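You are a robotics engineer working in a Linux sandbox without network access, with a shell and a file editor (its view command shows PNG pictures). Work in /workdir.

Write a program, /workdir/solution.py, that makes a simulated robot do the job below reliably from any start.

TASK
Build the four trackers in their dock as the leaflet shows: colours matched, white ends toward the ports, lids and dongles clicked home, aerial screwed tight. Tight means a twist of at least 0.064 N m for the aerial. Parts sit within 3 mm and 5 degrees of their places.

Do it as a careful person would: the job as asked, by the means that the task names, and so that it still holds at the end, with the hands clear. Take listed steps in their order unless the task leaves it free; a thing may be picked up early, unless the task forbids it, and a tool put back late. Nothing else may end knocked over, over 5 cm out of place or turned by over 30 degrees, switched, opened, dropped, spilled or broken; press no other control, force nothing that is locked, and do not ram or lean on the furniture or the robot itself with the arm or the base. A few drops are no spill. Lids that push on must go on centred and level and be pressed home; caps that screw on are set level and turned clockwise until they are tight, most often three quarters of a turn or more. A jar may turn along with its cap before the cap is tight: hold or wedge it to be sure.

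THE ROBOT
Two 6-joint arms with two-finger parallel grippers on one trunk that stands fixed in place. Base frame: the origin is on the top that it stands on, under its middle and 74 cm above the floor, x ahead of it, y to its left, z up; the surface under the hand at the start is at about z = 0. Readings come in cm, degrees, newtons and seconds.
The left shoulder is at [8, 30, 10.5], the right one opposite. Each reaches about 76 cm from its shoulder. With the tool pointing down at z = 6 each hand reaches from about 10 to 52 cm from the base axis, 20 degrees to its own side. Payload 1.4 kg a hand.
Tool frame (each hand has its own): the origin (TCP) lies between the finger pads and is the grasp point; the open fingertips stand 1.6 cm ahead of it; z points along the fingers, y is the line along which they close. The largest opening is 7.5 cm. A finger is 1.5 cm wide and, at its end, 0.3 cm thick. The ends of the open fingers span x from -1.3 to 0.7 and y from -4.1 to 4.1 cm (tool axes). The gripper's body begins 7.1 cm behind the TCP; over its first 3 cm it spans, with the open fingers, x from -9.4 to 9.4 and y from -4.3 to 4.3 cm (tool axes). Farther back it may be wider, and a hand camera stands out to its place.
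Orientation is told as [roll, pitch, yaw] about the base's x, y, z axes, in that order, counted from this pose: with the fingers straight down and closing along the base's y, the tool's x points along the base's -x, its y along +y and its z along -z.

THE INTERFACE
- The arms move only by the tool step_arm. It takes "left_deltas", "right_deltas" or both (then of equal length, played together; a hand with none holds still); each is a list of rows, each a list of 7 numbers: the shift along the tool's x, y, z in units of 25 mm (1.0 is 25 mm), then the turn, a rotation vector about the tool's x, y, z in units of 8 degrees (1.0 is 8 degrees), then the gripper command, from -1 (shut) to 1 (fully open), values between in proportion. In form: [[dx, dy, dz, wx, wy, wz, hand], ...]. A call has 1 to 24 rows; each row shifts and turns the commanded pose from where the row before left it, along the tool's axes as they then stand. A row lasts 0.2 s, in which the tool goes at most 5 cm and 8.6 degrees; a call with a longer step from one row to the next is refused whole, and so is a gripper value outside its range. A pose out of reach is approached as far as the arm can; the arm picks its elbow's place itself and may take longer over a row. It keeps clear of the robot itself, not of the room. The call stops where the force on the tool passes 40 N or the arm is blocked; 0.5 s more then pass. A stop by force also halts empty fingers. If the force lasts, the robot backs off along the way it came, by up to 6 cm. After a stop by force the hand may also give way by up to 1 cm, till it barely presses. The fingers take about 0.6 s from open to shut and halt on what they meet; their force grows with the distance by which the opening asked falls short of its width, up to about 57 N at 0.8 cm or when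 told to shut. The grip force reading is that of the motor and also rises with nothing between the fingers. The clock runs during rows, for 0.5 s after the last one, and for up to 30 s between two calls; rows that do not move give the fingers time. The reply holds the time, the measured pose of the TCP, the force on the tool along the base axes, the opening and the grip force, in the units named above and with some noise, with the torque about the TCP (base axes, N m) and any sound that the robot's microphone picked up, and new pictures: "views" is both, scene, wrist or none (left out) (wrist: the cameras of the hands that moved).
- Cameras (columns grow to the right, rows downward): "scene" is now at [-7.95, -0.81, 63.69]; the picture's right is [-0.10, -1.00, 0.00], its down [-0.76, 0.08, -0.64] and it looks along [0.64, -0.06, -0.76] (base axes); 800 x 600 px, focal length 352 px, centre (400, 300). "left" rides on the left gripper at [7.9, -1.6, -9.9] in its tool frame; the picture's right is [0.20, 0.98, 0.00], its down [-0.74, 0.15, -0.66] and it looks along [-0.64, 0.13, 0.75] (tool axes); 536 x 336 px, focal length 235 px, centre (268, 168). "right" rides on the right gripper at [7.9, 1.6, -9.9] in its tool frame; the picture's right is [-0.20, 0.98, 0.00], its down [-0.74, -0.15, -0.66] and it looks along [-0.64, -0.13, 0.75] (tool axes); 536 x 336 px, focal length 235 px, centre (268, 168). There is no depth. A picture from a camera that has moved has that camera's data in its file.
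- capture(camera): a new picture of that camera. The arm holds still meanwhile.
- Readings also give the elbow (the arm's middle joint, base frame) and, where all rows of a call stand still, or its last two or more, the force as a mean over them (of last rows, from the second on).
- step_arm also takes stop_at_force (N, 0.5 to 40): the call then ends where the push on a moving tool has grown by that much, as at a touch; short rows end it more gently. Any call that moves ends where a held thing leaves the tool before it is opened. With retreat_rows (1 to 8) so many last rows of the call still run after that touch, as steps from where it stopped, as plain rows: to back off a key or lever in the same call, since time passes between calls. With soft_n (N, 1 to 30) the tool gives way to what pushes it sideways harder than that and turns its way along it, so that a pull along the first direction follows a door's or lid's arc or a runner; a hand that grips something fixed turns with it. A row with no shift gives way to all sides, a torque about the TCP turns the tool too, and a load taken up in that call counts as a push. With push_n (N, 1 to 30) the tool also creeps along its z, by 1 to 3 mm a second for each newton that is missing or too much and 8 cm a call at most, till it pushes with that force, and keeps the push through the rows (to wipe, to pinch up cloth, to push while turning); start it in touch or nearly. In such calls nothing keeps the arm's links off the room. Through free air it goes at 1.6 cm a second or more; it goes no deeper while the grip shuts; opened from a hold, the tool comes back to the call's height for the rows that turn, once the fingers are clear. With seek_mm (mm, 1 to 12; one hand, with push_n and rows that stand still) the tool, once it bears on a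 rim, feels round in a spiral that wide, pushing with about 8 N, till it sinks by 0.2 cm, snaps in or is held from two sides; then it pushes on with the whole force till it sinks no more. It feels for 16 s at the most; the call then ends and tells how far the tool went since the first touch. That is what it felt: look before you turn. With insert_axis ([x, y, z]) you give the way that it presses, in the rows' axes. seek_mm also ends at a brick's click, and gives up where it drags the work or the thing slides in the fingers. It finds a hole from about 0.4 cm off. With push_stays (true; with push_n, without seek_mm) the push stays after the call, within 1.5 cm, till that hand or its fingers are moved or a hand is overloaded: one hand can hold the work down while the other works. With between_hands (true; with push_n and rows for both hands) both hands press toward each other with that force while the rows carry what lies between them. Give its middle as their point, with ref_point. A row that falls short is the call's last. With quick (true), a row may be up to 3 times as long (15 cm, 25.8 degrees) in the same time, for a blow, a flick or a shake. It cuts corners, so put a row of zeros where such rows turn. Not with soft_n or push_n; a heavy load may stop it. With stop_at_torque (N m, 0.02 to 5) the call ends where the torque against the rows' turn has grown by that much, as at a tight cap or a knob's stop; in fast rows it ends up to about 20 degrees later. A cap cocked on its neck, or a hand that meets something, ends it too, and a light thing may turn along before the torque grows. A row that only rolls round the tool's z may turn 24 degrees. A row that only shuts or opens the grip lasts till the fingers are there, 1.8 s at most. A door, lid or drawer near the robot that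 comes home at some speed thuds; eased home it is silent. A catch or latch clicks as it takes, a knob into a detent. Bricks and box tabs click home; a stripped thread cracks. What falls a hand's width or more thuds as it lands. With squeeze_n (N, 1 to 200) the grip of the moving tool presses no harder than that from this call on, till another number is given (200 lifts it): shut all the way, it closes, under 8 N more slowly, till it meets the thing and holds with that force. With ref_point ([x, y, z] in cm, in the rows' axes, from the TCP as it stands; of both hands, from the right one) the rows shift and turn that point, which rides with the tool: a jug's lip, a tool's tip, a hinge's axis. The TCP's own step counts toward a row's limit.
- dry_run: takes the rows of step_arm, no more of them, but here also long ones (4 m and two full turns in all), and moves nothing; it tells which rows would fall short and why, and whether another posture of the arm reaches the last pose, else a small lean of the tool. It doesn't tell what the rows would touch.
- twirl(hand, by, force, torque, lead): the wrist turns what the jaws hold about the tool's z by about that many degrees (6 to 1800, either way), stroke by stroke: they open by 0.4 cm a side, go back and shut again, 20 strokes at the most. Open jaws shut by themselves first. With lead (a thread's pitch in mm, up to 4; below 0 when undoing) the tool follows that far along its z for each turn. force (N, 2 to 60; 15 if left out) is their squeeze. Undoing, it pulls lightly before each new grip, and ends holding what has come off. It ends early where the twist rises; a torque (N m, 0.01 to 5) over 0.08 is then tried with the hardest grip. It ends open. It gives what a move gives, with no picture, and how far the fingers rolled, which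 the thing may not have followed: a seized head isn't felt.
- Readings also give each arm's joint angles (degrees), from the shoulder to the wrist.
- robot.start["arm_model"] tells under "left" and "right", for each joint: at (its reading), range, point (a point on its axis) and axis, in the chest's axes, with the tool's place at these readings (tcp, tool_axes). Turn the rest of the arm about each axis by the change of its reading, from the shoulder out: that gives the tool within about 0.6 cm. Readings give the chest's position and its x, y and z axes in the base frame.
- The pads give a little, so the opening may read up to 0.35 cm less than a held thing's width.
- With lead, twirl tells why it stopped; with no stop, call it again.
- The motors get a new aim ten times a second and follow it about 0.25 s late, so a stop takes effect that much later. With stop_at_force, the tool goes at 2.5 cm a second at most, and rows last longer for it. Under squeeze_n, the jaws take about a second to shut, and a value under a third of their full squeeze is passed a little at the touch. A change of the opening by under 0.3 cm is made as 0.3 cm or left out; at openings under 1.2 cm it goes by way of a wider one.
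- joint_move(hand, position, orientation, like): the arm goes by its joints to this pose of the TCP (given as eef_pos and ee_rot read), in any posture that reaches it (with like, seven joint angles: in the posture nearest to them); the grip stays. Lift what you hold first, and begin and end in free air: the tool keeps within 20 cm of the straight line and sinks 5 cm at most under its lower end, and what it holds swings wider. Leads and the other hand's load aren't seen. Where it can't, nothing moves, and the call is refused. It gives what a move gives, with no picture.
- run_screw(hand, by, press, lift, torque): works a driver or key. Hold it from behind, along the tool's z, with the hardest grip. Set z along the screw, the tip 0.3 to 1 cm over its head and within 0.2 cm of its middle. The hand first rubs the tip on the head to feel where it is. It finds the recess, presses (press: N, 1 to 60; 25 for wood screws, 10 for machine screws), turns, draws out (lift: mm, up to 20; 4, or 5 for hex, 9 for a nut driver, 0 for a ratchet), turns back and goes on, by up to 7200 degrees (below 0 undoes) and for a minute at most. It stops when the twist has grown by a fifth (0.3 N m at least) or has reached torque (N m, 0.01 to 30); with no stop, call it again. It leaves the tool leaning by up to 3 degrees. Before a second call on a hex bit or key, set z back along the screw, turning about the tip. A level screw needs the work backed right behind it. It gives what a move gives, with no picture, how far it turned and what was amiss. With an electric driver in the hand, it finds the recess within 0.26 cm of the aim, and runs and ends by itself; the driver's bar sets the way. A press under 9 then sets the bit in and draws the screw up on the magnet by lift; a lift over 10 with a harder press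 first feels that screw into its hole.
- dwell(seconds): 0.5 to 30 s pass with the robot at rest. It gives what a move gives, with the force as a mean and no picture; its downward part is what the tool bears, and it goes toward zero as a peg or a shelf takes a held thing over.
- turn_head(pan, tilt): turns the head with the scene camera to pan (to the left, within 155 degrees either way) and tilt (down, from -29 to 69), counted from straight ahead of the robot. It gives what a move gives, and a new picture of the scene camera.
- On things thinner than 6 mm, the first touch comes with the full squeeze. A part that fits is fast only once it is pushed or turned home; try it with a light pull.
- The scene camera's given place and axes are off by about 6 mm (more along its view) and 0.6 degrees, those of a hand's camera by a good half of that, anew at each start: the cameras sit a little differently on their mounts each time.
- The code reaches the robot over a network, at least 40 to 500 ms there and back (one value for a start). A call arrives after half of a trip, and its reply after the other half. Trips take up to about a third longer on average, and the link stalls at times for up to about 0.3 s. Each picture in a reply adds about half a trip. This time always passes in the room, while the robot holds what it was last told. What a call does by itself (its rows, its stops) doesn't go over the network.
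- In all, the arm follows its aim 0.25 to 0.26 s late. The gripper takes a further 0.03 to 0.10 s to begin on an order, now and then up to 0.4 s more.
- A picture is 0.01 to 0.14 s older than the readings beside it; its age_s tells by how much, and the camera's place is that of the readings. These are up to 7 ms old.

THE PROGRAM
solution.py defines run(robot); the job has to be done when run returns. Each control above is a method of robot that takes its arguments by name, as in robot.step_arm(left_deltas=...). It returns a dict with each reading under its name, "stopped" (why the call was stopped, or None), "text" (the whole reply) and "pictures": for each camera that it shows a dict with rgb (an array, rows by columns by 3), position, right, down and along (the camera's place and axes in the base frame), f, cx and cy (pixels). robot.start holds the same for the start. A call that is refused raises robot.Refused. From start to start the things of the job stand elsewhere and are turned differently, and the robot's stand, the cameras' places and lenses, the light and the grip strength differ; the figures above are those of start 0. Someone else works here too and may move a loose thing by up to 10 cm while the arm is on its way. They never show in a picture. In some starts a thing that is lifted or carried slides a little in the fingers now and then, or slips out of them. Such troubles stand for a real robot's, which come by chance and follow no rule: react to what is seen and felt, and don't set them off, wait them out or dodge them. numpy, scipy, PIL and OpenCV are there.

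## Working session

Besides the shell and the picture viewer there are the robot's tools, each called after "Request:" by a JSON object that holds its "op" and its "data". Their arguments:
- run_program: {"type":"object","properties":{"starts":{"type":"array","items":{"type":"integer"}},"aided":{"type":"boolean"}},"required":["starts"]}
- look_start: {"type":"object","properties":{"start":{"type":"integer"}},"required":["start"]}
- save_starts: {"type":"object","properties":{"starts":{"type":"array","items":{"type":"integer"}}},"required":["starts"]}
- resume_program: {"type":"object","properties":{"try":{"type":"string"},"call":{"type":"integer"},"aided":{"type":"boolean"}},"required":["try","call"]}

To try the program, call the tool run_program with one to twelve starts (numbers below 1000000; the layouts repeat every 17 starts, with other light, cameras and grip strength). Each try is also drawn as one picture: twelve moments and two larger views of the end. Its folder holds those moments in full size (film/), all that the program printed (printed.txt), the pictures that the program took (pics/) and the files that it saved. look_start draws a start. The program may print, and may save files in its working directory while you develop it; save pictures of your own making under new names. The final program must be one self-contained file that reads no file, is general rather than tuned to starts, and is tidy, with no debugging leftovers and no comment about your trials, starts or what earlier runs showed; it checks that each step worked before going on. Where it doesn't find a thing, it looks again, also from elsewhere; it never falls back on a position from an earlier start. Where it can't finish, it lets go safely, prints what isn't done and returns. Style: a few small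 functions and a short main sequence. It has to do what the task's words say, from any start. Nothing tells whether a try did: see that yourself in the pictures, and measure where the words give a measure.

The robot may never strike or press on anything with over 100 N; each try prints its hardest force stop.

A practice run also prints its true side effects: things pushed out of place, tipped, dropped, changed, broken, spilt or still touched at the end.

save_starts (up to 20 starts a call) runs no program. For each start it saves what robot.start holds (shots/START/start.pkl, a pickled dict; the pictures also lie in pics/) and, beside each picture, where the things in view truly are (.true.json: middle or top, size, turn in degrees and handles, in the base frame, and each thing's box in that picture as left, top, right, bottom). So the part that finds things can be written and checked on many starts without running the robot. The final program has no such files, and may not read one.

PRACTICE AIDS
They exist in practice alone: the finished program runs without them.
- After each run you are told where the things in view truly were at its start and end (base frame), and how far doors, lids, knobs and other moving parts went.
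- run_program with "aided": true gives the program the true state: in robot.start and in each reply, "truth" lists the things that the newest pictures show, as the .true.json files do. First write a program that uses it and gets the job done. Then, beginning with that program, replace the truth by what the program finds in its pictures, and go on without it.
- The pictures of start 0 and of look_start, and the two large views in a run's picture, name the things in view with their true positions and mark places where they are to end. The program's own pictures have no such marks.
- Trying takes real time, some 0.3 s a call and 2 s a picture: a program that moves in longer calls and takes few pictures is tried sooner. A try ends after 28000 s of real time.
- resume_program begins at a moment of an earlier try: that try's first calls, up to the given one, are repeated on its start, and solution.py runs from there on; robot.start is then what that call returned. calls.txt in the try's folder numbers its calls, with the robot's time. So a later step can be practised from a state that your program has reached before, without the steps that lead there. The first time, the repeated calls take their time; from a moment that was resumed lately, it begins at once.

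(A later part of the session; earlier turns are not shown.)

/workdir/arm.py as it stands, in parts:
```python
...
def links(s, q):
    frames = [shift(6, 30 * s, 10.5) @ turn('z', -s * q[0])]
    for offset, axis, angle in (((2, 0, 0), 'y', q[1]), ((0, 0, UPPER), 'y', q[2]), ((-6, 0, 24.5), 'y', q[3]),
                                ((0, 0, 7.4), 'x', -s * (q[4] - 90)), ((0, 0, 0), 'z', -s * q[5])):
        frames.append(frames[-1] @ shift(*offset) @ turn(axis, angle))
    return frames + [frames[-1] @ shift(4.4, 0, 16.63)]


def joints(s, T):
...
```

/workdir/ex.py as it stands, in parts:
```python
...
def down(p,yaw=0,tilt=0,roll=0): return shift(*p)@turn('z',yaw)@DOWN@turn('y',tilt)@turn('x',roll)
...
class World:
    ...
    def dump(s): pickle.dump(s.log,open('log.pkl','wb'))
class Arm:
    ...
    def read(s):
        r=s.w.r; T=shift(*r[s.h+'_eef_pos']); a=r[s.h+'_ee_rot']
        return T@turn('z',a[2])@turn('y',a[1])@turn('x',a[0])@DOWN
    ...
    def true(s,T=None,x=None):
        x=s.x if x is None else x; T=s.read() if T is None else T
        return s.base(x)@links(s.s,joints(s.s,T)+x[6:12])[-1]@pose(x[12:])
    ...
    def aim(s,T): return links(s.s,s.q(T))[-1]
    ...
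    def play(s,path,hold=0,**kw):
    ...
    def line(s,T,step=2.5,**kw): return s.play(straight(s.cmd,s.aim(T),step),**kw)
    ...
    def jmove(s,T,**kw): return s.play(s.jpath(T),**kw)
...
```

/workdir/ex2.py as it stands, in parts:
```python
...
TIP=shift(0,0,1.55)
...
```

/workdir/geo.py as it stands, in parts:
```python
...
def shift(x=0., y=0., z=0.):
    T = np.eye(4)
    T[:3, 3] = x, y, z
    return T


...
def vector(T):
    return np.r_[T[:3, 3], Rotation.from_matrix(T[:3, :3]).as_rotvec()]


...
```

```bash
cd /workdir && head -62 runs/007_start1/printed.txt | grep -v "dock q\|inhand q" | cut -c1-200
```

```text
(np.float64(7.4101304035000055), 180)
pick q 0.84 mm [-3.8, -1.9, 0.4] deg [0.1, 0.8, 0.4]
pick q 0.84 mm [0.4, 0.1, 0.3] deg [0.1, 0.5, -0.5]
 at grasp mm [-0.9, -0.7, -2.4] deg [0.2, -0.0, -0.1]
 shut t 12.4 [19.8  27.52  2.55] F [-0.1, -0.3, 0.8] M [0.04, 0.03, 0.04] w 5.96 23.0 None []
--- offset (0, 0) 0
 over mm [-2.0, -0.8, 9.8] deg [-0.1, 1.5, -0.3]
 over mm [0.0, 0.1, 8.4] deg [-0.3, 0.4, -0.1]
 down t 27.7 [26.05 -7.35  4.42] F [0.9, 0.0, 2.9] M [-0.06, -0.06, 0.01] w 5.93 22.6 None []
 read mm [0.3, 1.0, -0.2] deg [0.1, 0.6, -0.2]
 seen mm [-0.3, 0.1, 0.1] deg [0.1, 0.7, -0.1] ('yellow tracker', [-3.48, -2.14], 3.0, 0, 1, [2.0, 4.0]) [22.2, -8.9, 1.8]
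--- offset (0.1, 0) 0
 over mm [2.2, -1.1, 7.5] deg [-0.4, -0.4, 0.1]
 over mm [3.1, -1.9, 6.5] deg [-0.2, -0.6, 0.1]
 down t 37.9 [25.93 -7.24  4.86] F [1.5, -2.1, 3.5] M [-0.08, 0.1, -0.01] w 5.93 22.6 None []
 read mm [2.2, 0.5, 4.0] deg [0.4, -0.1, -0.1]
 seen mm [1.9, -0.4, 4.6] deg [0.5, -0.3, 0.1] ('yellow tracker', [-3.27, -2.2], 3.5, 1, 2, [2.5, 4.5]) [22.2, -8.9, 1.8]
--- offset (0, 0.1) 0
 over mm [-0.9, -0.1, 6.9] deg [0.0, -0.1, 0.1]
 over mm [0.3, -1.8, 6.5] deg [-0.3, 0.1, 0.2]
 down t 48.5 [26.13 -7.22  4.37] F [-0.9, 2.4, 0.5] M [0.01, -0.01, 0.01] w 5.93 23.2 None []
 read mm [-0.6, -0.5, -0.7] deg [0.1, 0.4, 0.2]
 seen mm [-0.8, -0.4, 0.0] deg [0.2, 0.5, 0.1] ('yellow tracker', [-3.56, -2.25], 3.0, 1, 1, [2.0, 4.0]) [22.2, -8.9, 1.8]
--- offset (0.2, 0) 0
 over mm [1.0, -1.4, 10.4] deg [0.1, 0.8, 0.2]
 over mm [3.3, -0.9, 5.4] deg [0.0, -0.9, -0.2]
 down t 58.9 [25.84 -7.26  4.8 ] F [1.2, -0.3, 4.7] M [-0.05, 0.13, -0.05] w 5.96 22.6 None []
 read mm [2.5, 0.4, 3.8] deg [0.5, -0.3, -0.2]
 seen mm [2.8, -0.3, 4.6] deg [0.6, -0.5, -0.2] ('yellow tracker', [-3.17, -2.18], 3.5, 0, 2, [2.4, 4.5]) [22.2, -8.9, 1.8]
--- offset (0, -0.2) 0
 over mm [0.9, -3.8, 7.2] deg [-0.5, 0.8, -0.2]
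 over mm [-1.3, -4.6, 7.4] deg [-0.7, 1.2, -0.2]
 down t 69.4 [26.34 -6.87  4.85] F [1.7, -0.7, 4.0] M [0.13, -0.13, 0.0] w 5.96 22.3 None []
```

View /workdir/runs/007_start1/ims.png

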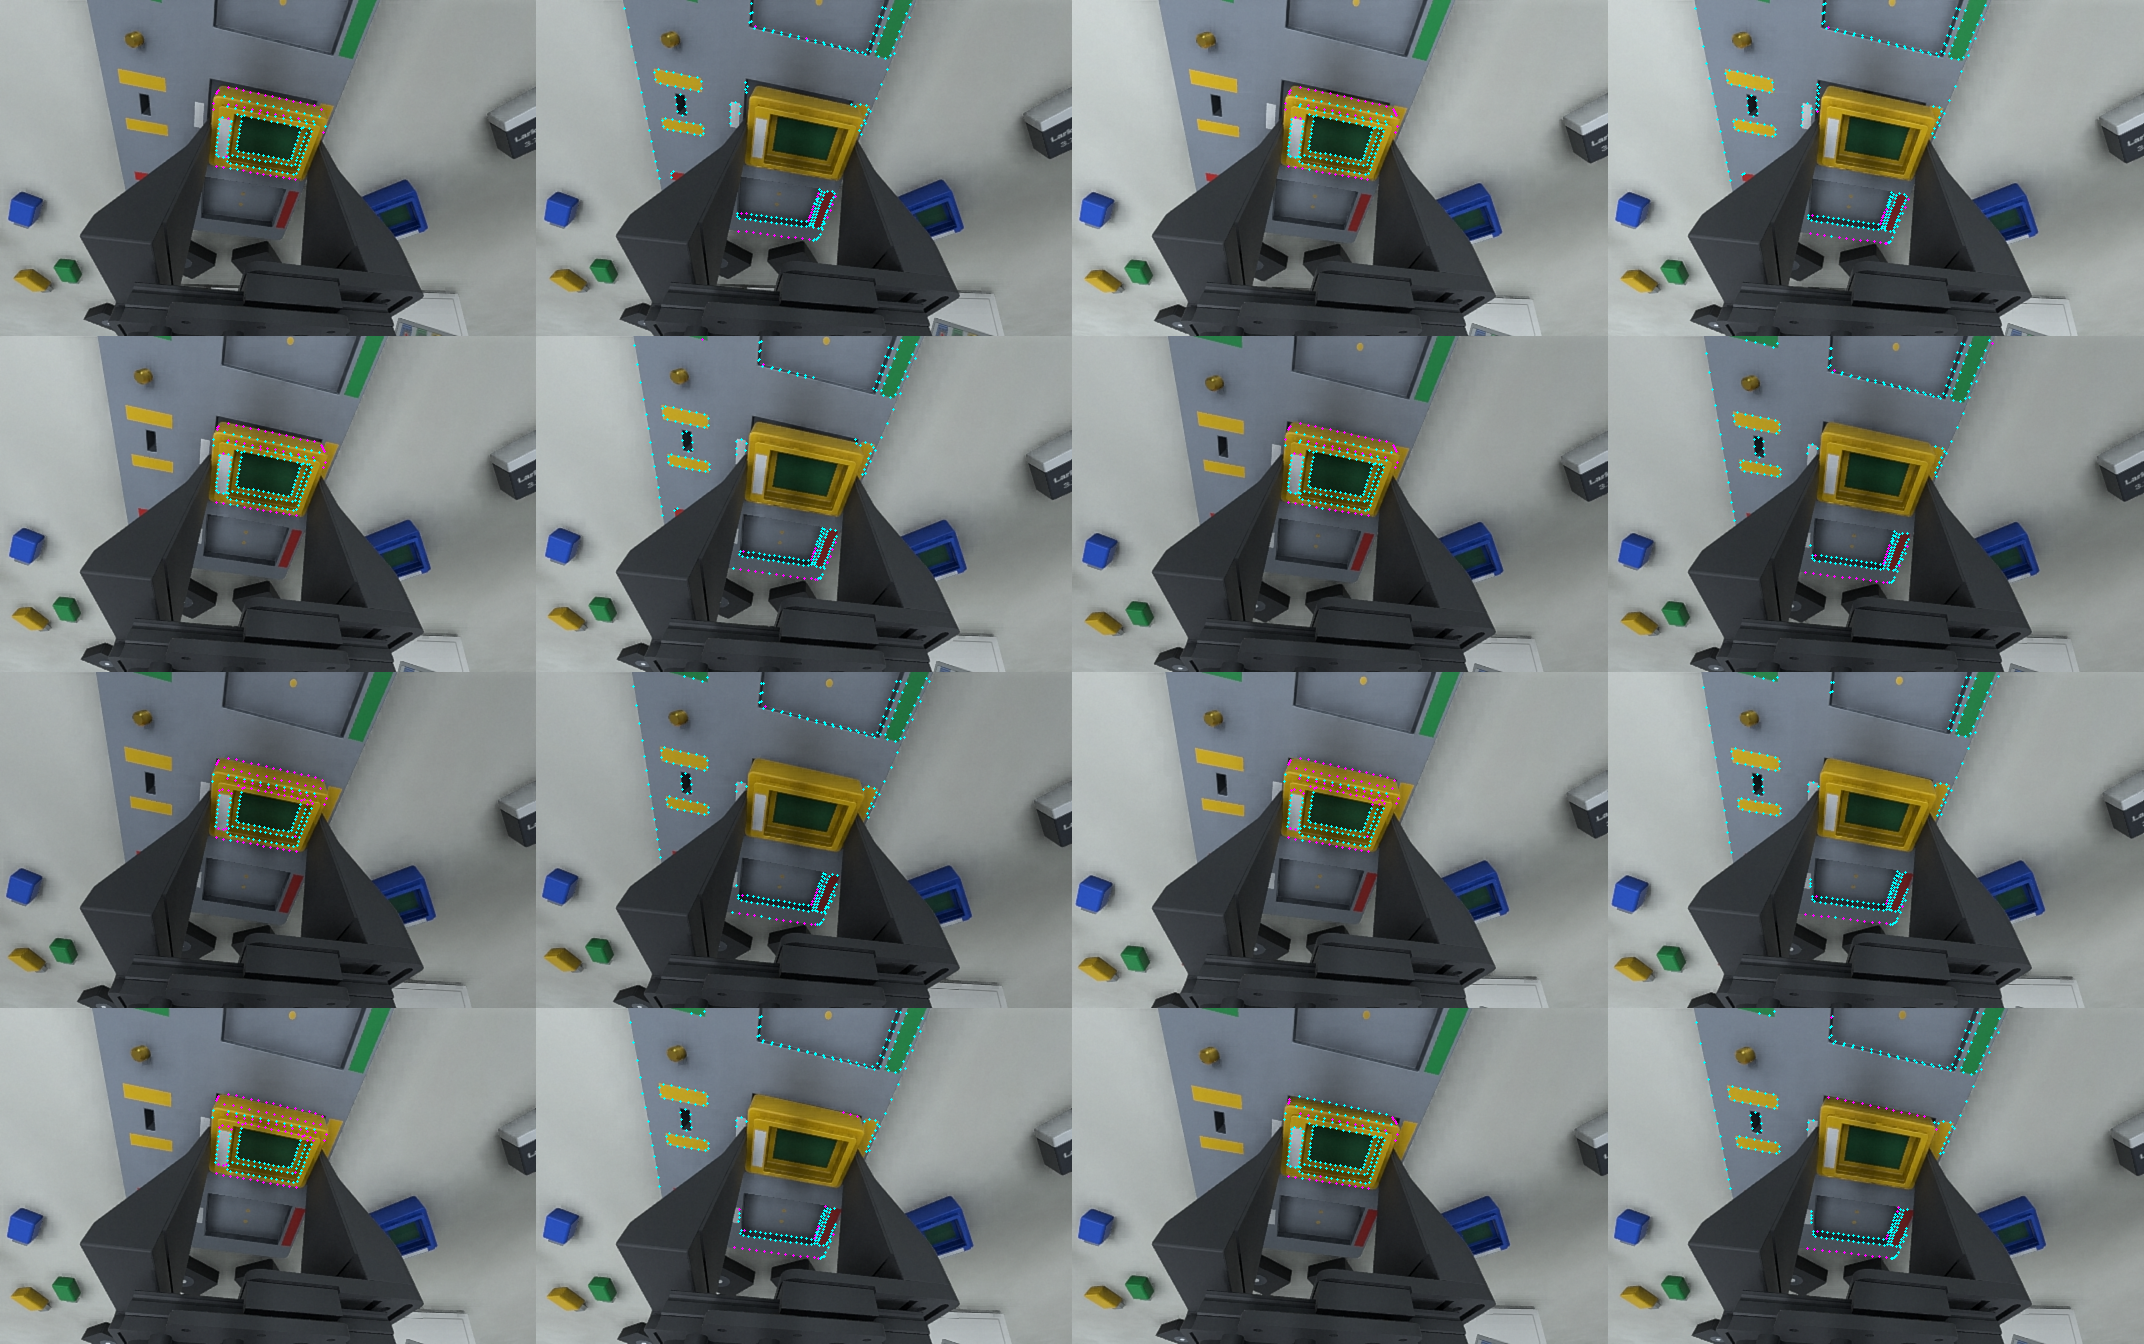

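```bash
cd /workdir && cat > solution.py <<'E'
import sys
sys.path.insert(0, '/workdir')
from ex2 import *
def run(robot):
    w=World(robot,'/workdir/state1.pkl'); w.ims=[]
    L,R=w.arms['left'],w.arms['right']; out=[]
    for a,T in ((L,down([30,-7,9],-20)),(L,down([28,20,8],-30,10)),(R,down([33,-12,9],40,0,15))):
        a.jmove(T); q0=a.q(T); rec=[]
        seq=list(np.arange(0,2.6,.15))+list(np.arange(2.4,-.1,-.15))+[2.5,2.55,2.6,2.65,2.7,2.7,3.2,3.7,4.7,4.75,4.8,2,1.95,1.9,1.4,0]
        for d in seq:
            q=q0+d*np.array([1,-1,1,1,1,1]); a.play([links(a.s,q)[-1]]); r=w.r
            rec.append((d,q,joints(a.s,a.read()),r[a.h+'_force'],r[a.h+'_moment'],r[a.h+'_joint angles']))
        out.append(rec)
        a.jmove(down([25,25*a.s,14]))
    pickle.dump(out,open('stair.pkl','wb'))
E
```

```text
(no output)
```

Request:
{"op": "run_program", "data": {"starts": [1], "aided": true}}

```text
start 1: the program ran to its end; ended at 149 s after 159 calls; force stops 0; side effects: none; picture: runs/008_start1/film.png
truly, at the start (base frame, cm): charging dock middle [22.2, -8.9, 1.8], turned 170.0 degrees; red tracker shell middle [54.4, 41.6, 1.0], turned -157.0 degrees; battery middle [34.2, 36.0, 0.8], turned -62.0 degrees; yellow tracker shell middle [19.8, 27.1, 1.0], turned -114.0 degrees; battery middle [20.9, 18.6, 0.8], turned -157.0 degrees; green tracker shell middle [12.2, 6.7, 1.0], turned 64.0 degrees; battery middle [26.2, 11.5, 0.8], turned 133.0 degrees; blue tracker shell middle [35.7, 5.6, 1.0], turned -55.0 degrees; battery middle [33.9, 27.1, 0.8], turned -3.0 degrees; tracker lid middle [44.8, -6.9, 0.7], turned 114.0 degrees; red dongle middle [45.7, -22.6, 0.6], turned 63.0 degrees; tracker lid middle [22.7, -29.9,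 0.7], turned 110.0 degrees; yellow dongle middle [49.7, -34.8, 0.6], turned -80.0 degrees; tracker lid middle [43.4, -15.4, 0.7], turned -45.0 degrees; green dongle middle [47.4, -29.6, 0.6], turned -100.0 degrees; tracker lid middle [60.2, -29.1, 0.7], turned 122.0 degrees
truly, at the end (base frame, cm): charging dock middle [22.2, -8.9, 1.8], turned 170.0 degrees; red tracker shell middle [54.4, 41.6, 1.0], turned -157.0 degrees; battery middle [34.2, 36.0, 0.8], turned -62.0 degrees; yellow tracker shell middle [19.8, 27.1, 1.0], turned -114.0 degrees; battery middle [20.9, 18.6, 0.8], turned -157.0 degrees; green tracker shell middle [12.2, 6.7, 1.0], turned 64.0 degrees; battery middle [26.2, 11.5, 0.8], turned 133.0 degrees; blue tracker shell middle [35.7, 5.6, 1.0], turned -55.0 degrees; battery middle [33.9, 27.1, 0.8], turned -3.0 degrees; tracker lid middle [44.8, -6.9, 0.7], turned 114.0 degrees; red dongle middle [45.7, -22.6, 0.6], turned 63.0 degrees; tracker lid middle [22.7, -29.9, 0.7], turned 110.0 degrees; yellow dongle middle [49.7, -34.8, 0.6], turned -80.0 degrees; tracker lid middle [43.4, -15.4, 0.7], turned -45.0 degrees; green dongle middle [47.4, -29.6, 0.6], turned -100.0 degrees; tracker lid middle [60.2, -29.1, 0.7], turned 122.0 degrees
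arm can: row 1 (row 1: joint 4 at its end (1 is at the shoulder); short by 1.0 cm and 2.0 degrees)']
STOP t 40.1 [27.85 -6.02  9.29] F [1.0, -1.3, 0.2] M [-0.02, 0.01, -0.05] w 7.5 0.1 None ['left hand out of reach, approached as far as the arm can: row 1 (row 1: joint 4 at its end (1 is at the shoulder); short by 1.1 cm and 2.0 degrees)']
STOP t 41.0 [27.47 -5.68  9.32] F [-0.1, 0.8, -0.8] M [-0.01, 0.0, -0.02] w 7.5 0.2 None ['left hand out of reach, approached as far as the arm can: row 1 (row 1: joint 4 at its end (1 is at the shoulder); short by 1.2 cm and 2.0 degrees)']
STOP t 41.9 [27.33 -5.75  9.38] F [0.3, -0.4, 0.4] M [-0.01, 0.0, -0.02] w 7.5 0.0 None ['left hand out of reach, approached as far as the arm can: row 1 (row 1: joint 4 at its end (1 is at the shoulder); short by 1.8 cm and 3.0 degrees)']
STOP t 42.7 [27.1  -5.57  9.59] F [2.1, -2.4, 0.8] M [0.0, 0.02, -0.03] w 7.5 0.0 None ['left hand out of reach, approached as far as the arm can: row 1 (row 1: joint 4 at its end (1 is at the shoulder); short by 1.8 cm and 3.0 degrees)']
STOP t 43.6 [26.94 -5.53  9.63] F [1.3, -1.5, 0.1] M [0.0, 0.0, -0.02] w 7.5 0.1 None ['left hand out of reach, approached as far as the arm can: row 1 (row 1: joint 4 at its end (1 is at the shoulder); short by 1.4 cm and 3.0 degrees)']
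STOP t 44.5 [27.12 -5.59  9.97] F [-1.0, 1.5, -0.7] M [-0.04, -0.03, 0.04] w 7.5 0.2 None ['left hand out of reach, approached as far as the arm can: row 1 (row 1: joint 4 at its end (1 is at the shoulder); short by 1.4 cm and 1.0 degrees)']
STOP t 45.3 [27.33 -5.79 10.17] F [-0.9, 1.4, 0.9] M [0.02, -0.01, 0.02] w 7.5 0.0 None ['left hand out of reach, approached as far as the arm can: row 1 (row 1: joint 4 at its end (1 is at the shoulder); short by 1.3 cm and 1.0 degrees)']
STOP t 46.2 [27.52 -5.94  9.97] F [-1.2, 1.9, -0.9] M [-0.01, 0.0, 0.01] w 7.5 0.1 None ['left hand out of reach, approached as far as the arm can: row 1 (row 1: joint 4 at its end (1 is at the shoulder); short by 1.2 cm and 1.0 degrees)']
STOP t 47.1 [28.13 -6.17  9.55] F [0.1, 1.0, 0.2] M [0.0, -0.07, 0.0] w 7.5 0.1 None ['left hand out of reach, approached as far as the arm can: row 1 (row 1: joint 4 at its end (1 is at the shoulder); short by 0.9 cm and 1.0 degrees)']
STOP t 47.9 [29.21 -6.65  9.05] F [-0.2, 1.1, -0.2] M [-0.02, -0.02, 0.0] w 7.5 0.1 None ['left hand out of reach, approached as far as the arm can: row 1 (row 1: joint 4 at its end (1 is at the shoulder); short by 1.0 cm and 1.0 degrees)']
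```

```bash
cd /workdir && python3 -c "import matplotlib; print(matplotlib.__version__)"; cat > z3.py <<'E'
import pickle,numpy as np,cv2,sys
out=pickle.load(open(sys.argv[1]+'/stair.pkl','rb'))
W,Hh=520,170
im=np.full((6*Hh,3*W,3),255,'u1')
for k,rec in enumerate(out):
    for j in range(6):
        sg=-1 if j==1 else 1
        lag=np.array([(r[1][j]-r[2][j])*sg for r in rec])
        o=np.array([k*W+10,j*Hh+Hh//2])
        for y in(-1,-.5,0,.5,1): cv2.line(im,(int(o[0]),int(o[1]-y*65)),(int(o[0]+W-20),int(o[1]-y*65)),(200,200,200) if y else (0,0,0))
        P=np.c_[o[0]+np.arange(len(lag))*9.5,o[1]-lag*65].astype(int)
        cv2.polylines(im,[P],False,(255,0,0))
        for p in P: cv2.circle(im,tuple(map(int,p)),2,(0,0,255),-1)
cv2.imwrite('v/a.png',im)
E
python3 z3.py runs/008_start1
```

```text
Traceback (most recent call last):
  File "<string>", line 1, in <module>
    import matplotlib; print(matplotlib.__version__)
    ^^^^^^^^^^^^^^^^^
ModuleNotFoundError: No module named 'matplotlib'
```

View /workdir/v/a.png

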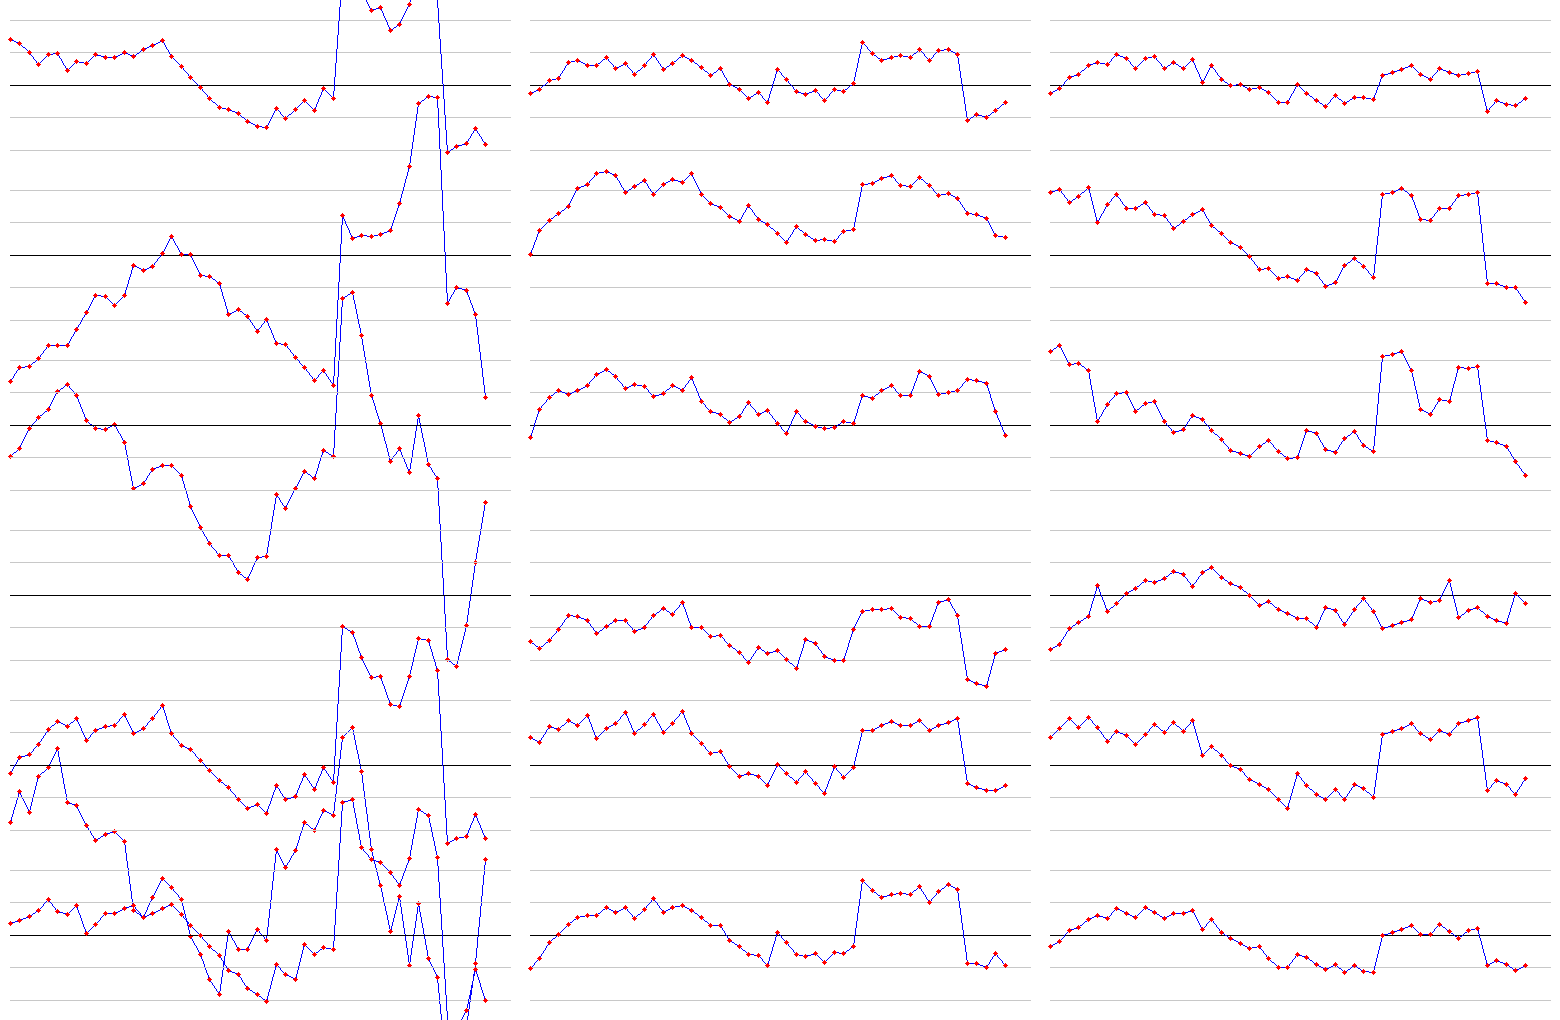

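```bash
cd /workdir && python3 -c "
import pickle,numpy as np
np.set_printoptions(precision=2,suppress=True,linewidth=200)
out=pickle.load(open('runs/008_start1/stair.pkl','rb'))
sg=np.array([1,-1,1,1,1,1])
for rec in out[1:2]:
    q0=rec[0][1]
    for r in rec: print('%.2f'%r[0],(r[2]-q0)*sg,r[3],r[4])
"; sed -n 1,8p runs/008_start1/calls.txt | cut -c1-250
```

```text
0.00 [ 0.13 -0.01  0.19  0.72 -0.42  0.51] [-0.4, -0.4, -0.8] [-0.02, 0.03, 0.0]
0.15 [ 0.22 -0.23 -0.09  0.97 -0.2   0.51] [-0.8, 0.1, -0.1] [-0.05, 0.0, 0.0]
0.30 [ 0.23 -0.24 -0.12  1.   -0.29  0.42] [0.0, 0.6, 0.6] [0.02, -0.03, -0.02]
0.45 [ 0.35 -0.2  -0.08  0.98 -0.09  0.44] [0.0, -0.2, 0.6] [-0.03, -0.01, 0.0]
0.60 [ 0.25 -0.15  0.13  0.92 -0.08  0.44] [-0.2, -0.9, 0.1] [-0.02, 0.03, -0.01]
0.75 [ 0.38 -0.28  0.22  1.08  0.15  0.48] [0.1, 0.1, -0.1] [-0.04, -0.01, 0.0]
0.90 [ 0.6  -0.18  0.29  1.3   0.14  0.59] [0.4, -0.2, 0.0] [-0.02, -0.02, -0.01]
1.05 [ 0.75 -0.2   0.27  1.65  0.65  0.76] [0.5, 0.6, 0.6] [0.0, 0.0, 0.0]
1.20 [ 0.77 -0.08  0.35  1.69  0.64  0.78] [0.7, -0.4, 0.1] [-0.04, -0.01, -0.02]
1.35 [1.1  0.13 0.6  1.74 0.7  1.  ] [-0.7, 0.2, -0.9] [-0.02, 0.0, -0.02]
1.50 [1.18 0.53 0.94 1.89 0.7  1.08] [0.5, -0.4, -0.9] [-0.01, 0.0, 0.0]
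1.65 [1.49 0.59 1.02 2.22 1.16 1.4 ] [1.1, -0.3, 0.3] [0.0, 0.03, 0.0]
1.80 [1.51 0.66 1.21 2.3  1.17 1.41] [1.2, 0.5, 1.0] [0.02, 0.02, -0.01]
1.95 [1.49 1.02 1.51 2.26 1.17 1.39] [1.2, -0.2, -0.3] [-0.02, -0.03, -0.01]
2.10 [1.86 1.02 1.62 2.31 1.61 1.76] [0.5, 1.0, 0.5] [-0.01, 0.01, 0.01]
2.25 [1.92 1.09 1.64 2.55 1.6  1.83] [-0.4, -0.2, 0.0] [0.02, 0.03, 0.01]
2.40 [1.94 1.29 1.88 2.51 1.58 1.94] [0.8, -0.6, 0.3] [-0.01, -0.02, 0.0]
2.55 [2.17 1.3  1.82 3.05 2.06 2.17] [0.3, 0.4, -0.3] [-0.04, -0.01, -0.02]
2.40 [2.13 1.48 2.04 2.91 2.06 2.13] [0.9, 0.0, 0.0] [0.0, -0.01, 0.02]
2.25 [2.1  1.46 2.04 2.89 2.07 2.1 ] [0.3, 0.8, 0.7] [-0.04, 0.01, 0.02]
2.10 [1.85 1.37 1.93 2.72 1.89 1.95] [0.4, -0.2, 0.0] [-0.03, -0.01, 0.0]
1.95 [1.94 1.36 1.91 2.72 1.97 2.04] [-0.8, 0.0, -1.0] [0.02, 0.02, 0.01]
1.80 [1.87 1.28 1.67 2.68 1.97 1.97] [-1.5, 0.9, 0.7] [0.01, -0.03, 0.04]
1.65 [1.86 0.89 1.3  2.68 1.78 1.95] [-1.3, 0.2, 0.5] [-0.02, 0.0, 0.0]
1.50 [1.62 0.95 1.34 2.31 1.68 1.82] [-1.0, 0.6, -0.7] [0.01, 0.0, 0.05]
1.35 [1.62 0.88 1.13 2.25 1.67 1.82] [-0.8, 0.4, 0.0] [-0.01, -0.05, 0.01]
1.20 [0.96 0.86 1.18 2.05 1.19 1.16] [-0.3, 1.0, 0.4] [-0.01, -0.03, 0.0]
1.05 [0.96 0.86 1.18 2.05 1.19 1.16] [-0.1, 0.5, -0.6] [0.01, 0.02, 0.0]
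0.90 [1.   0.45 0.69 2.03 1.17 1.2 ] [-0.2, 0.7, -0.2] [0.0, 0.01, 0.0]
0.75 [0.89 0.44 0.7  1.43 0.85 1.09] [-0.2, -0.9, 0.6] [0.04, 0.01, 0.06]
0.60 [0.68 0.37 0.63 1.34 0.88 0.88] [-0.9, 0.4, -0.1] [0.03, 0.0, 0.02]
0.45 [0.68 0.21 0.5  1.4  0.89 0.88] [0.6, -0.2, 0.2] [0.04, -0.01, 0.02]
0.30 [0.37 0.09 0.34 1.31 0.33 0.57] [-0.3, 0.1, -0.5] [0.04, 0.02, 0.04]
0.15 [ 0.25 -0.21  0.1   1.16  0.34  0.44] [-1.3, -0.2, 0.0] [0.01, 0.03, 0.01]
0.00 [-0.02 -0.39 -0.02  0.53  0.04  0.17] [-0.6, -0.8, 0.4] [0.03, 0.01, 0.06]
2.50 [1.85 1.42 2.05 2.76 1.96 1.66] [0.3, -0.6, 0.5] [-0.02, 0.04, 0.0]
2.55 [2.07 1.45 2.15 2.78 2.02 1.87] [0.8, 0.2, 0.0] [0.02, -0.01, 0.0]
2.60 [2.22 1.42 2.07 2.83 1.99 2.02] [0.4, -0.4, -0.4] [-0.02, -0.01, -0.04]
2.65 [2.22 1.43 2.05 2.85 1.99 2.02] [0.8, 0.5, -0.5] [0.0, -0.02, -0.01]
2.70 [2.25 1.63 2.25 3.05 2.09 2.05] [0.6, -0.2, 0.3] [-0.04, 0.0, -0.04]
2.70 [2.28 1.64 2.24 3.07 2.09 2.08] [0.3, -0.7, 0.3] [0.01, 0.0, -0.01]
3.20 [2.66 2.01 2.37 3.68 2.52 2.46] [0.4, 0.2, 0.4] [-0.04, 0.0, -0.01]
3.70 [3.32 2.64 2.95 4.18 3.17 3.2 ] [1.7, 0.0, 0.6] [0.01, 0.02, 0.03]
4.70 [4.17 3.78 4.23 4.82 4.09 4.04] [0.1, -0.1, -0.5] [-0.02, -0.03, -0.03]
4.75 [4.21 3.8  4.25 4.82 4.1  3.98] [0.5, -0.3, 0.4] [-0.01, 0.03, 0.02]
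4.80 [4.33 3.93 4.28 5.12 4.08 4.1 ] [0.4, 0.3, 0.2] [-0.01, -0.01, 0.03]
2.00 [2.55 1.36 1.3  3.31 2.28 2.44] [-1.9, 0.1, -0.2] [0.01, -0.01, -0.02]
1.95 [2.4  1.33 1.27 3.31 2.29 2.4 ] [-1.1, -0.4, 0.3] [-0.03, -0.01, -0.03]
1.90 [2.4  1.33 1.27 3.31 2.29 2.4 ] [-1.0, 0.2, 0.0] [0.03, 0.04, 0.0]
1.40 [1.79 1.1  1.2  2.3  1.79 1.69] [0.1, 0.2, 0.7] [0.03, 0.01, -0.03]
0.00 [ 0.27 -0.28  0.15  0.83  0.32  0.47] [-0.6, 1.5, -0.6] [-0.02, 0.04, -0.01]
1 3.6 s step_arm
2 4.5 s step_arm
3 5.4 s step_arm
4 6.2 s step_arm
5 7.1 s step_arm
6 8.0 s step_arm
7 8.8 s step_arm
8 9.7 s step_arm
```

```bash
cd /workdir && cat > solution.py <<'E'
import sys
sys.path.insert(0, '/workdir')
from ex2 import *
np.set_printoptions(precision=2,suppress=True,linewidth=200)
def run(robot):
    w=World(robot,'/workdir/state1.pkl'); a=w.arms['left']
    T=down([32,20,6],-30); a.jmove(T); q0=a.q(T); f=open('o.txt','w')
    def rep(tag): print(tag,joints(1,a.read())-q0,(a.read()[:3,3]-a.aim(T)[:3,3])*10,w.r['time'],file=f)
    rep('start')
    for k in range(4): a.play([],hold=1); rep('zero')
    for k in range(8): a.play([a.aim(T)@shift(.002*(k%2),0,0)]); rep('tiny')
    for d in np.arange(.1,1.6,.1): a.play([links(1,q0+[d,0,0,0,0,0])[-1]]); rep('j1 %.1f'%d)
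    for d in np.arange(.1,1.6,.1): a.play([links(1,q0+[1.5,d,0,0,0,0])[-1]]); rep('j2 %.1f'%d)
    f.close()
E
```

```text
(no output)
```

Request:
{"op": "run_program", "data": {"starts": [1]}}

```text
start 1: the program ran to its end; ended at 39 s after 43 calls; force stops 0; side effects: none; picture: runs/009_start1/film.png
truly, at the start (base frame, cm): charging dock middle [22.2, -8.9, 1.8], turned 170.0 degrees; red tracker shell middle [54.4, 41.6, 1.0], turned -157.0 degrees; battery middle [34.2, 36.0, 0.8], turned -62.0 degrees; yellow tracker shell middle [19.8, 27.1, 1.0], turned -114.0 degrees; battery middle [20.9, 18.6, 0.8], turned -157.0 degrees; green tracker shell middle [12.2, 6.7, 1.0], turned 64.0 degrees; battery middle [26.2, 11.5, 0.8], turned 133.0 degrees; blue tracker shell middle [35.7, 5.6, 1.0], turned -55.0 degrees; battery middle [33.9, 27.1, 0.8], turned -3.0 degrees; tracker lid middle [44.8, -6.9, 0.7], turned 114.0 degrees; red dongle middle [45.7, -22.6, 0.6], turned 63.0 degrees; tracker lid middle [22.7, -29.9, 0.7], turned 110.0 degrees; yellow dongle middle [49.7, -34.8, 0.6], turned -80.0 degrees; tracker lid middle [43.4, -15.4, 0.7], turned -45.0 degrees; green dongle middle [47.4, -29.6, 0.6], turned -100.0 degrees; tracker lid middle [60.2, -29.1, 0.7], turned 122.0 degrees
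truly, at the end (base frame, cm): charging dock middle [22.2, -8.9, 1.8], turned 170.0 degrees; red tracker shell middle [54.4, 41.6, 1.0], turned -157.0 degrees; battery middle [34.2, 36.0, 0.8], turned -62.0 degrees; yellow tracker shell middle [19.8, 27.1, 1.0], turned -114.0 degrees; battery middle [20.9, 18.6, 0.8], turned -157.0 degrees; green tracker shell middle [12.2, 6.7, 1.0], turned 64.0 degrees; battery middle [26.2, 11.5, 0.8], turned 133.0 degrees; blue tracker shell middle [35.7, 5.6, 1.0], turned -55.0 degrees; battery middle [33.9, 27.1, 0.8], turned -3.0 degrees; tracker lid middle [44.8, -6.9, 0.7], turned 114.0 degrees; red dongle middle [45.7, -22.6, 0.6], turned 63.0 degrees; tracker lid middle [22.7, -29.9, 0.7], turned 110.0 degrees; yellow dongle middle [49.7, -34.8, 0.6], turned -80.0 degrees; tracker lid middle [43.4, -15.4, 0.7], turned -45.0 degrees; green dongle middle [47.4, -29.6, 0.6], turned -100.0 degrees; tracker lid middle [60.2, -29.1, 0.7], turned 122.0 degrees
```

```bash
cd /workdir && cat runs/009_start1/o.txt
```

```text
start [-0.21  1.01 -0.53  0.13  0.25  0.24] [ 1.89  0.93 -2.63] 1.8
zero [-0.15  0.94 -0.39  0.07  0.25  0.2 ] [ 1.39  0.83 -2.83] 2.7
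zero [-0.15  0.94 -0.39  0.07  0.25  0.2 ] [ 1.39  0.83 -2.83] 3.5
zero [-0.15  0.94 -0.39  0.07  0.25  0.2 ] [ 1.39  0.83 -2.83] 4.4
zero [-0.15  0.94 -0.39  0.07  0.25  0.2 ] [ 1.39  0.83 -2.83] 5.3
tiny [-0.17  0.95 -0.39  0.05  0.25  0.18] [ 1.49  0.93 -2.93] 6.2
tiny [-0.17  0.95 -0.39  0.05  0.25  0.18] [ 1.49  0.93 -2.93] 7.0
tiny [-0.17  0.95 -0.39  0.05  0.25  0.18] [ 1.49  0.93 -2.93] 7.9
tiny [-0.17  0.95 -0.39  0.05  0.25  0.18] [ 1.49  0.93 -2.93] 8.8
tiny [-0.16  0.93 -0.37  0.05  0.25  0.18] [ 1.39  0.93 -2.93] 9.6
tiny [-0.16  0.93 -0.37  0.05  0.25  0.18] [ 1.39  0.93 -2.93] 10.5
tiny [-0.16  0.93 -0.37  0.05  0.25  0.18] [ 1.39  0.93 -2.93] 11.4
tiny [-0.16  0.93 -0.37  0.05  0.25  0.18] [ 1.39  0.93 -2.93] 12.3
j1 0.1 [-0.08  0.67 -0.19  0.04  0.23  0.26] [ 0.59  0.73 -2.33] 13.1
j1 0.2 [-0.1   0.66 -0.18  0.04  0.23  0.24] [ 0.59  0.83 -2.33] 14.0
j1 0.3 [-0.07  0.64 -0.17  0.07  0.13  0.17] [ 0.29  0.53 -2.23] 14.8
j1 0.4 [-0.01  0.71 -0.25  0.15  0.25  0.23] [ 0.29  0.53 -2.23] 15.7
j1 0.5 [ 0.12  0.64 -0.2   0.09  0.13  0.17] [-0.01 -0.37 -2.13] 16.6
j1 0.6 [ 0.37  0.75 -0.33  0.19  0.25  0.22] [-0.21 -1.27 -2.13] 17.4
j1 0.7 [ 0.53  0.61 -0.17  0.09  0.13  0.18] [-0.91 -2.17 -2.13] 18.3
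j1 0.8 [ 0.53  0.61 -0.17  0.09  0.13  0.18] [-0.91 -2.17 -2.13] 19.2
j1 0.9 [ 0.53  0.63 -0.21  0.11  0.13  0.17] [-0.81 -2.17 -2.03] 20.1
j1 1.0 [ 0.84  0.58 -0.24  0.07  0.22  0.28] [-1.01 -3.57 -1.73] 20.9
j1 1.1 [ 0.83  0.55 -0.13 -0.1   0.2   0.18] [-0.81 -3.57 -2.13] 21.8
j1 1.2 [ 0.85  0.62 -0.22  0.02  0.22  0.19] [-0.91 -3.57 -2.03] 22.7
j1 1.3 [ 1.38  0.57 -0.23  0.06  0.32  0.22] [-1.91 -5.67 -1.73] 23.5
j1 1.4 [ 1.44  0.48 -0.14  0.1   0.12  0.08] [-2.71 -6.17 -1.63] 24.5
j1 1.5 [ 1.42  0.48 -0.13  0.09  0.12  0.17] [-2.71 -6.17 -1.63] 25.4
j2 0.1 [ 1.43  0.53 -0.17  0.08  0.12  0.17] [-2.51 -6.27 -1.73] 26.2
j2 0.2 [ 1.49  0.48 -0.16  0.12  0.12  0.14] [-2.81 -6.47 -1.53] 27.1
j2 0.3 [ 1.51  0.51 -0.16  0.18  0.13  0.15] [-3.11 -6.37 -1.63] 28.0
j2 0.4 [ 1.45  0.51 -0.16  0.18  0.13  0.2 ] [-3.01 -6.17 -1.63] 28.8
j2 0.5 [ 1.51  0.45 -0.08  0.06  0.12  0.15] [-3.01 -6.47 -1.73] 29.7
j2 0.6 [ 1.43  0.53 -0.17  0.08  0.12  0.17] [-2.51 -6.27 -1.73] 30.6
j2 0.7 [ 1.53  0.61 -0.22  0.25  0.15  0.07] [-3.11 -6.37 -1.83] 31.5
j2 0.8 [ 1.47  0.69 -0.24  0.2   0.05  0.11] [-2.91 -6.47 -2.13] 32.4
j2 0.9 [ 1.47  0.61 -0.15  0.1   0.03  0.12] [-2.91 -6.57 -2.13] 33.3
j2 1.0 [ 1.48  0.84 -0.13  0.14  0.08  0.12] [-3.31 -6.27 -3.23] 34.1
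j2 1.1 [ 1.49  0.87 -0.15  0.13  0.08  0.13] [-3.21 -6.37 -3.33] 35.0
j2 1.2 [ 1.45  0.9  -0.19  0.14  0.08  0.1 ] [-3.01 -6.27 -3.33] 35.9
j2 1.3 [ 1.49  0.95 -0.11  0.11  0.09  0.13] [-3.41 -6.27 -3.83] 36.8
j2 1.4 [ 1.38  0.9  -0.07  0.02  0.08  0.12] [-3.01 -5.87 -3.83] 37.6
j2 1.5 [ 1.39  0.97 -0.14  0.11  0.09  0.13] [-3.11 -5.87 -3.83] 38.5
```

```bash
cd /workdir
cat > solution.py <<'E'
import sys
sys.path.insert(0, '/workdir')
from ex2 import *
np.set_printoptions(precision=2,suppress=True,linewidth=200)
def run(robot):
    w=World(robot,'/workdir/state1.pkl'); f=open('o.txt','w')
    for h,T in (('left',down([30,-5,6],-20)),('right',down([33,-12,6],40))):
      a=w.arms[h]; a.jmove(T)
      for mode in ('fast','slow','diag','circle'):
        c=np.zeros(6); E=[]
        for k in range(7):
            qg=a.q(T)+c; qh=a.q(shift(0,0,1.2)@T)+c; side=np.array([1.5,0,0,0,1.5,1.5]); qu=a.q(shift(0,0,2.4)@T)+c
            if mode=='fast': Q=[qu+side,qu+side,qh,(qh+qg)/2,qg]
            if mode=='slow': Q=[qu+side,qu+side]+[qu+side+(qh-qu-side)*t for t in(.33,.67,1)]+[qh+(qg-qh)*t for t in(.2,.4,.6,.8,1)]
            if mode=='diag': Q=[qu+side,qu+side]+[qu+side+(qg-qu-side)*t for t in np.linspace(1/8,1,8)]
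            if mode=='circle': Q=[qu+side]+[qu+(qg-qu)*t+(-1)**i*(1-t)*np.array([1.5,0,0,0,1.5,1.5]) for i,t in enumerate(np.linspace(0,1,10))]
            a.play([links(a.s,q)[-1] for q in Q]); e=joints(a.s,a.read())-a.q(T)
            v=vector(inv(T@TIP)@a.true()@TIP); E.append(v); c-=e*(1 if k==0 else .6)
        print(h,mode,'c',c,file=f); print((np.array(E)[:,:3]*10).T.round(1),np.degrees(np.array(E)[1:,3:]).std(0),file=f)
      a.jmove(down([25,25*a.s,14]))
    f.close()
E
```

```text
(no output)
```

Request:
{"op": "run_program", "data": {"starts": [1], "aided": true}}

```text
start 1: the program ran to its end; ended at 150 s after 60 calls; force stops 0; side effects: none; picture: runs/010_start1/film.png
truly, at the start (base frame, cm): charging dock middle [22.2, -8.9, 1.8], turned 170.0 degrees; red tracker shell middle [54.4, 41.6, 1.0], turned -157.0 degrees; battery middle [34.2, 36.0, 0.8], turned -62.0 degrees; yellow tracker shell middle [19.8, 27.1, 1.0], turned -114.0 degrees; battery middle [20.9, 18.6, 0.8], turned -157.0 degrees; green tracker shell middle [12.2, 6.7, 1.0], turned 64.0 degrees; battery middle [26.2, 11.5, 0.8], turned 133.0 degrees; blue tracker shell middle [35.7, 5.6, 1.0], turned -55.0 degrees; battery middle [33.9, 27.1, 0.8], turned -3.0 degrees; tracker lid middle [44.8, -6.9, 0.7], turned 114.0 degrees; red dongle middle [45.7, -22.6, 0.6], turned 63.0 degrees; tracker lid middle [22.7, -29.9, 0.7], turned 110.0 degrees; yellow dongle middle [49.7, -34.8, 0.6], turned -80.0 degrees; tracker lid middle [43.4, -15.4, 0.7], turned -45.0 degrees; green dongle middle [47.4, -29.6, 0.6], turned -100.0 degrees; tracker lid middle [60.2, -29.1, 0.7], turned 122.0 degrees
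truly, at the end (base frame, cm): charging dock middle [22.2, -8.9, 1.8], turned 170.0 degrees; red tracker shell middle [54.4, 41.6, 1.0], turned -157.0 degrees; battery middle [34.2, 36.0, 0.8], turned -62.0 degrees; yellow tracker shell middle [19.8, 27.1, 1.0], turned -114.0 degrees; battery middle [20.9, 18.6, 0.8], turned -157.0 degrees; green tracker shell middle [12.2, 6.7, 1.0], turned 64.0 degrees; battery middle [26.2, 11.5, 0.8], turned 133.0 degrees; blue tracker shell middle [35.7, 5.6, 1.0], turned -55.0 degrees; battery middle [33.9, 27.1, 0.8], turned -3.0 degrees; tracker lid middle [44.8, -6.9, 0.7], turned 114.0 degrees; red dongle middle [45.7, -22.6, 0.6], turned 63.0 degrees; tracker lid middle [22.7, -29.9, 0.7], turned 110.0 degrees; yellow dongle middle [49.7, -34.8, 0.6], turned -80.0 degrees; tracker lid middle [43.4, -15.4, 0.7], turned -45.0 degrees; green dongle middle [47.4, -29.6, 0.6], turned -100.0 degrees; tracker lid middle [60.2, -29.1, 0.7], turned 122.0 degrees
```

```bash
cd /workdir && cat runs/010_start1/o.txt
```

```text
left fast c [-0.26 -0.8   0.71 -0.43 -0.3  -0.44]
[[-0.4  0.7  0.9  0.5 -2.  -0.8  2. ]
 [ 0.1 -0.5  0.2 -0.9 -0.6 -0.3 -0. ]
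 [-4.1  0.4  1.1  1.5  0.4  3.5  4.6]] [0.22 0.21 0.15]
left slow c [-0.22 -0.49  0.85 -0.61 -0.46 -0.32]
[[ 0.4 -0.2 -0.3 -0.5  0.8 -0.1 -0.7]
 [ 0.2 -0.2 -1.1 -0.6  1.2 -1.1  0.5]
 [ 1.6  0.6 -0.6 -0.1  4.4 -3.6 -3.1]] [0.22 0.12 0.2 ]
left diag c [-0.32 -0.43  0.3  -0.45 -0.52 -0.53]
[[ 0.5 -0.  -0.4  0.1  0.5  0.8  0.7]
 [-0.9 -0.5  1.5 -0.8  0.2  1.2 -0.6]
 [ 1.1  4.4  0.8 -1.   0.2 -0.4 -2.7]] [0.08 0.13 0.21]
left circle c [-0.03 -0.85  1.3  -0.98 -0.01  0.  ]
[[ 1.7 -1.1 -1.5 -0.4 -0.4 -0.1  0.4]
 [-0.4 -0.4  1.1  0.4 -0.8  0.9 -0.9]
 [ 1.7  1.3 -1.1  0.7 -2.8  1.2 -1.4]] [0.08 0.1  0.17]
right fast c [-0.38  0.14  0.52 -0.35 -0.34 -0.23]
[[-1.1  0.9 -1.2  0.3  1.  -0.4 -1.2]
 [ 0.7 -0.   0.4 -0.1  0.3 -0.   0.2]
 [-3.2  1.9 -1.4  2.5 -0.2 -0.1 -2.3]] [0.14 0.13 0.11]
right slow c [-0.32  0.34  0.26 -0.1  -0.26 -0.34]
[[-1.8  1.7 -1.1 -0.9  0.9  0.2  0.1]
 [ 0.1 -0.1  0.4  0.8  0.8 -0.2  0.1]
 [-1.8 -1.1 -0.9 -1.5  0.4  0.7  0.6]] [0.14 0.25 0.2 ]
right diag c [-0.53  0.27  0.06 -0.05 -0.41 -0.57]
[[-0.6 -0.   0.1  0.4 -0.2 -0.9  0.8]
 [ 1.3  1.3 -0.  -0.6  0.5 -0.6  0.6]
 [-1.8  0.4 -0.3  0.8 -0.9 -1.5  1.6]] [0.18 0.17 0.19]
right circle c [-0.11  0.28  0.43 -0.39  0.1  -0.18]
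[[ 0.5 -0.5 -1.1 -0.4 -1.2  1.2 -0.2]
 [ 0.2  0.9  0.6 -0.2 -0.   0.1 -0.1]
 [ 0.2 -1.4 -2.  -1.3 -0.9  0.8 -1.2]] [0.05 0.2  0.17]
```

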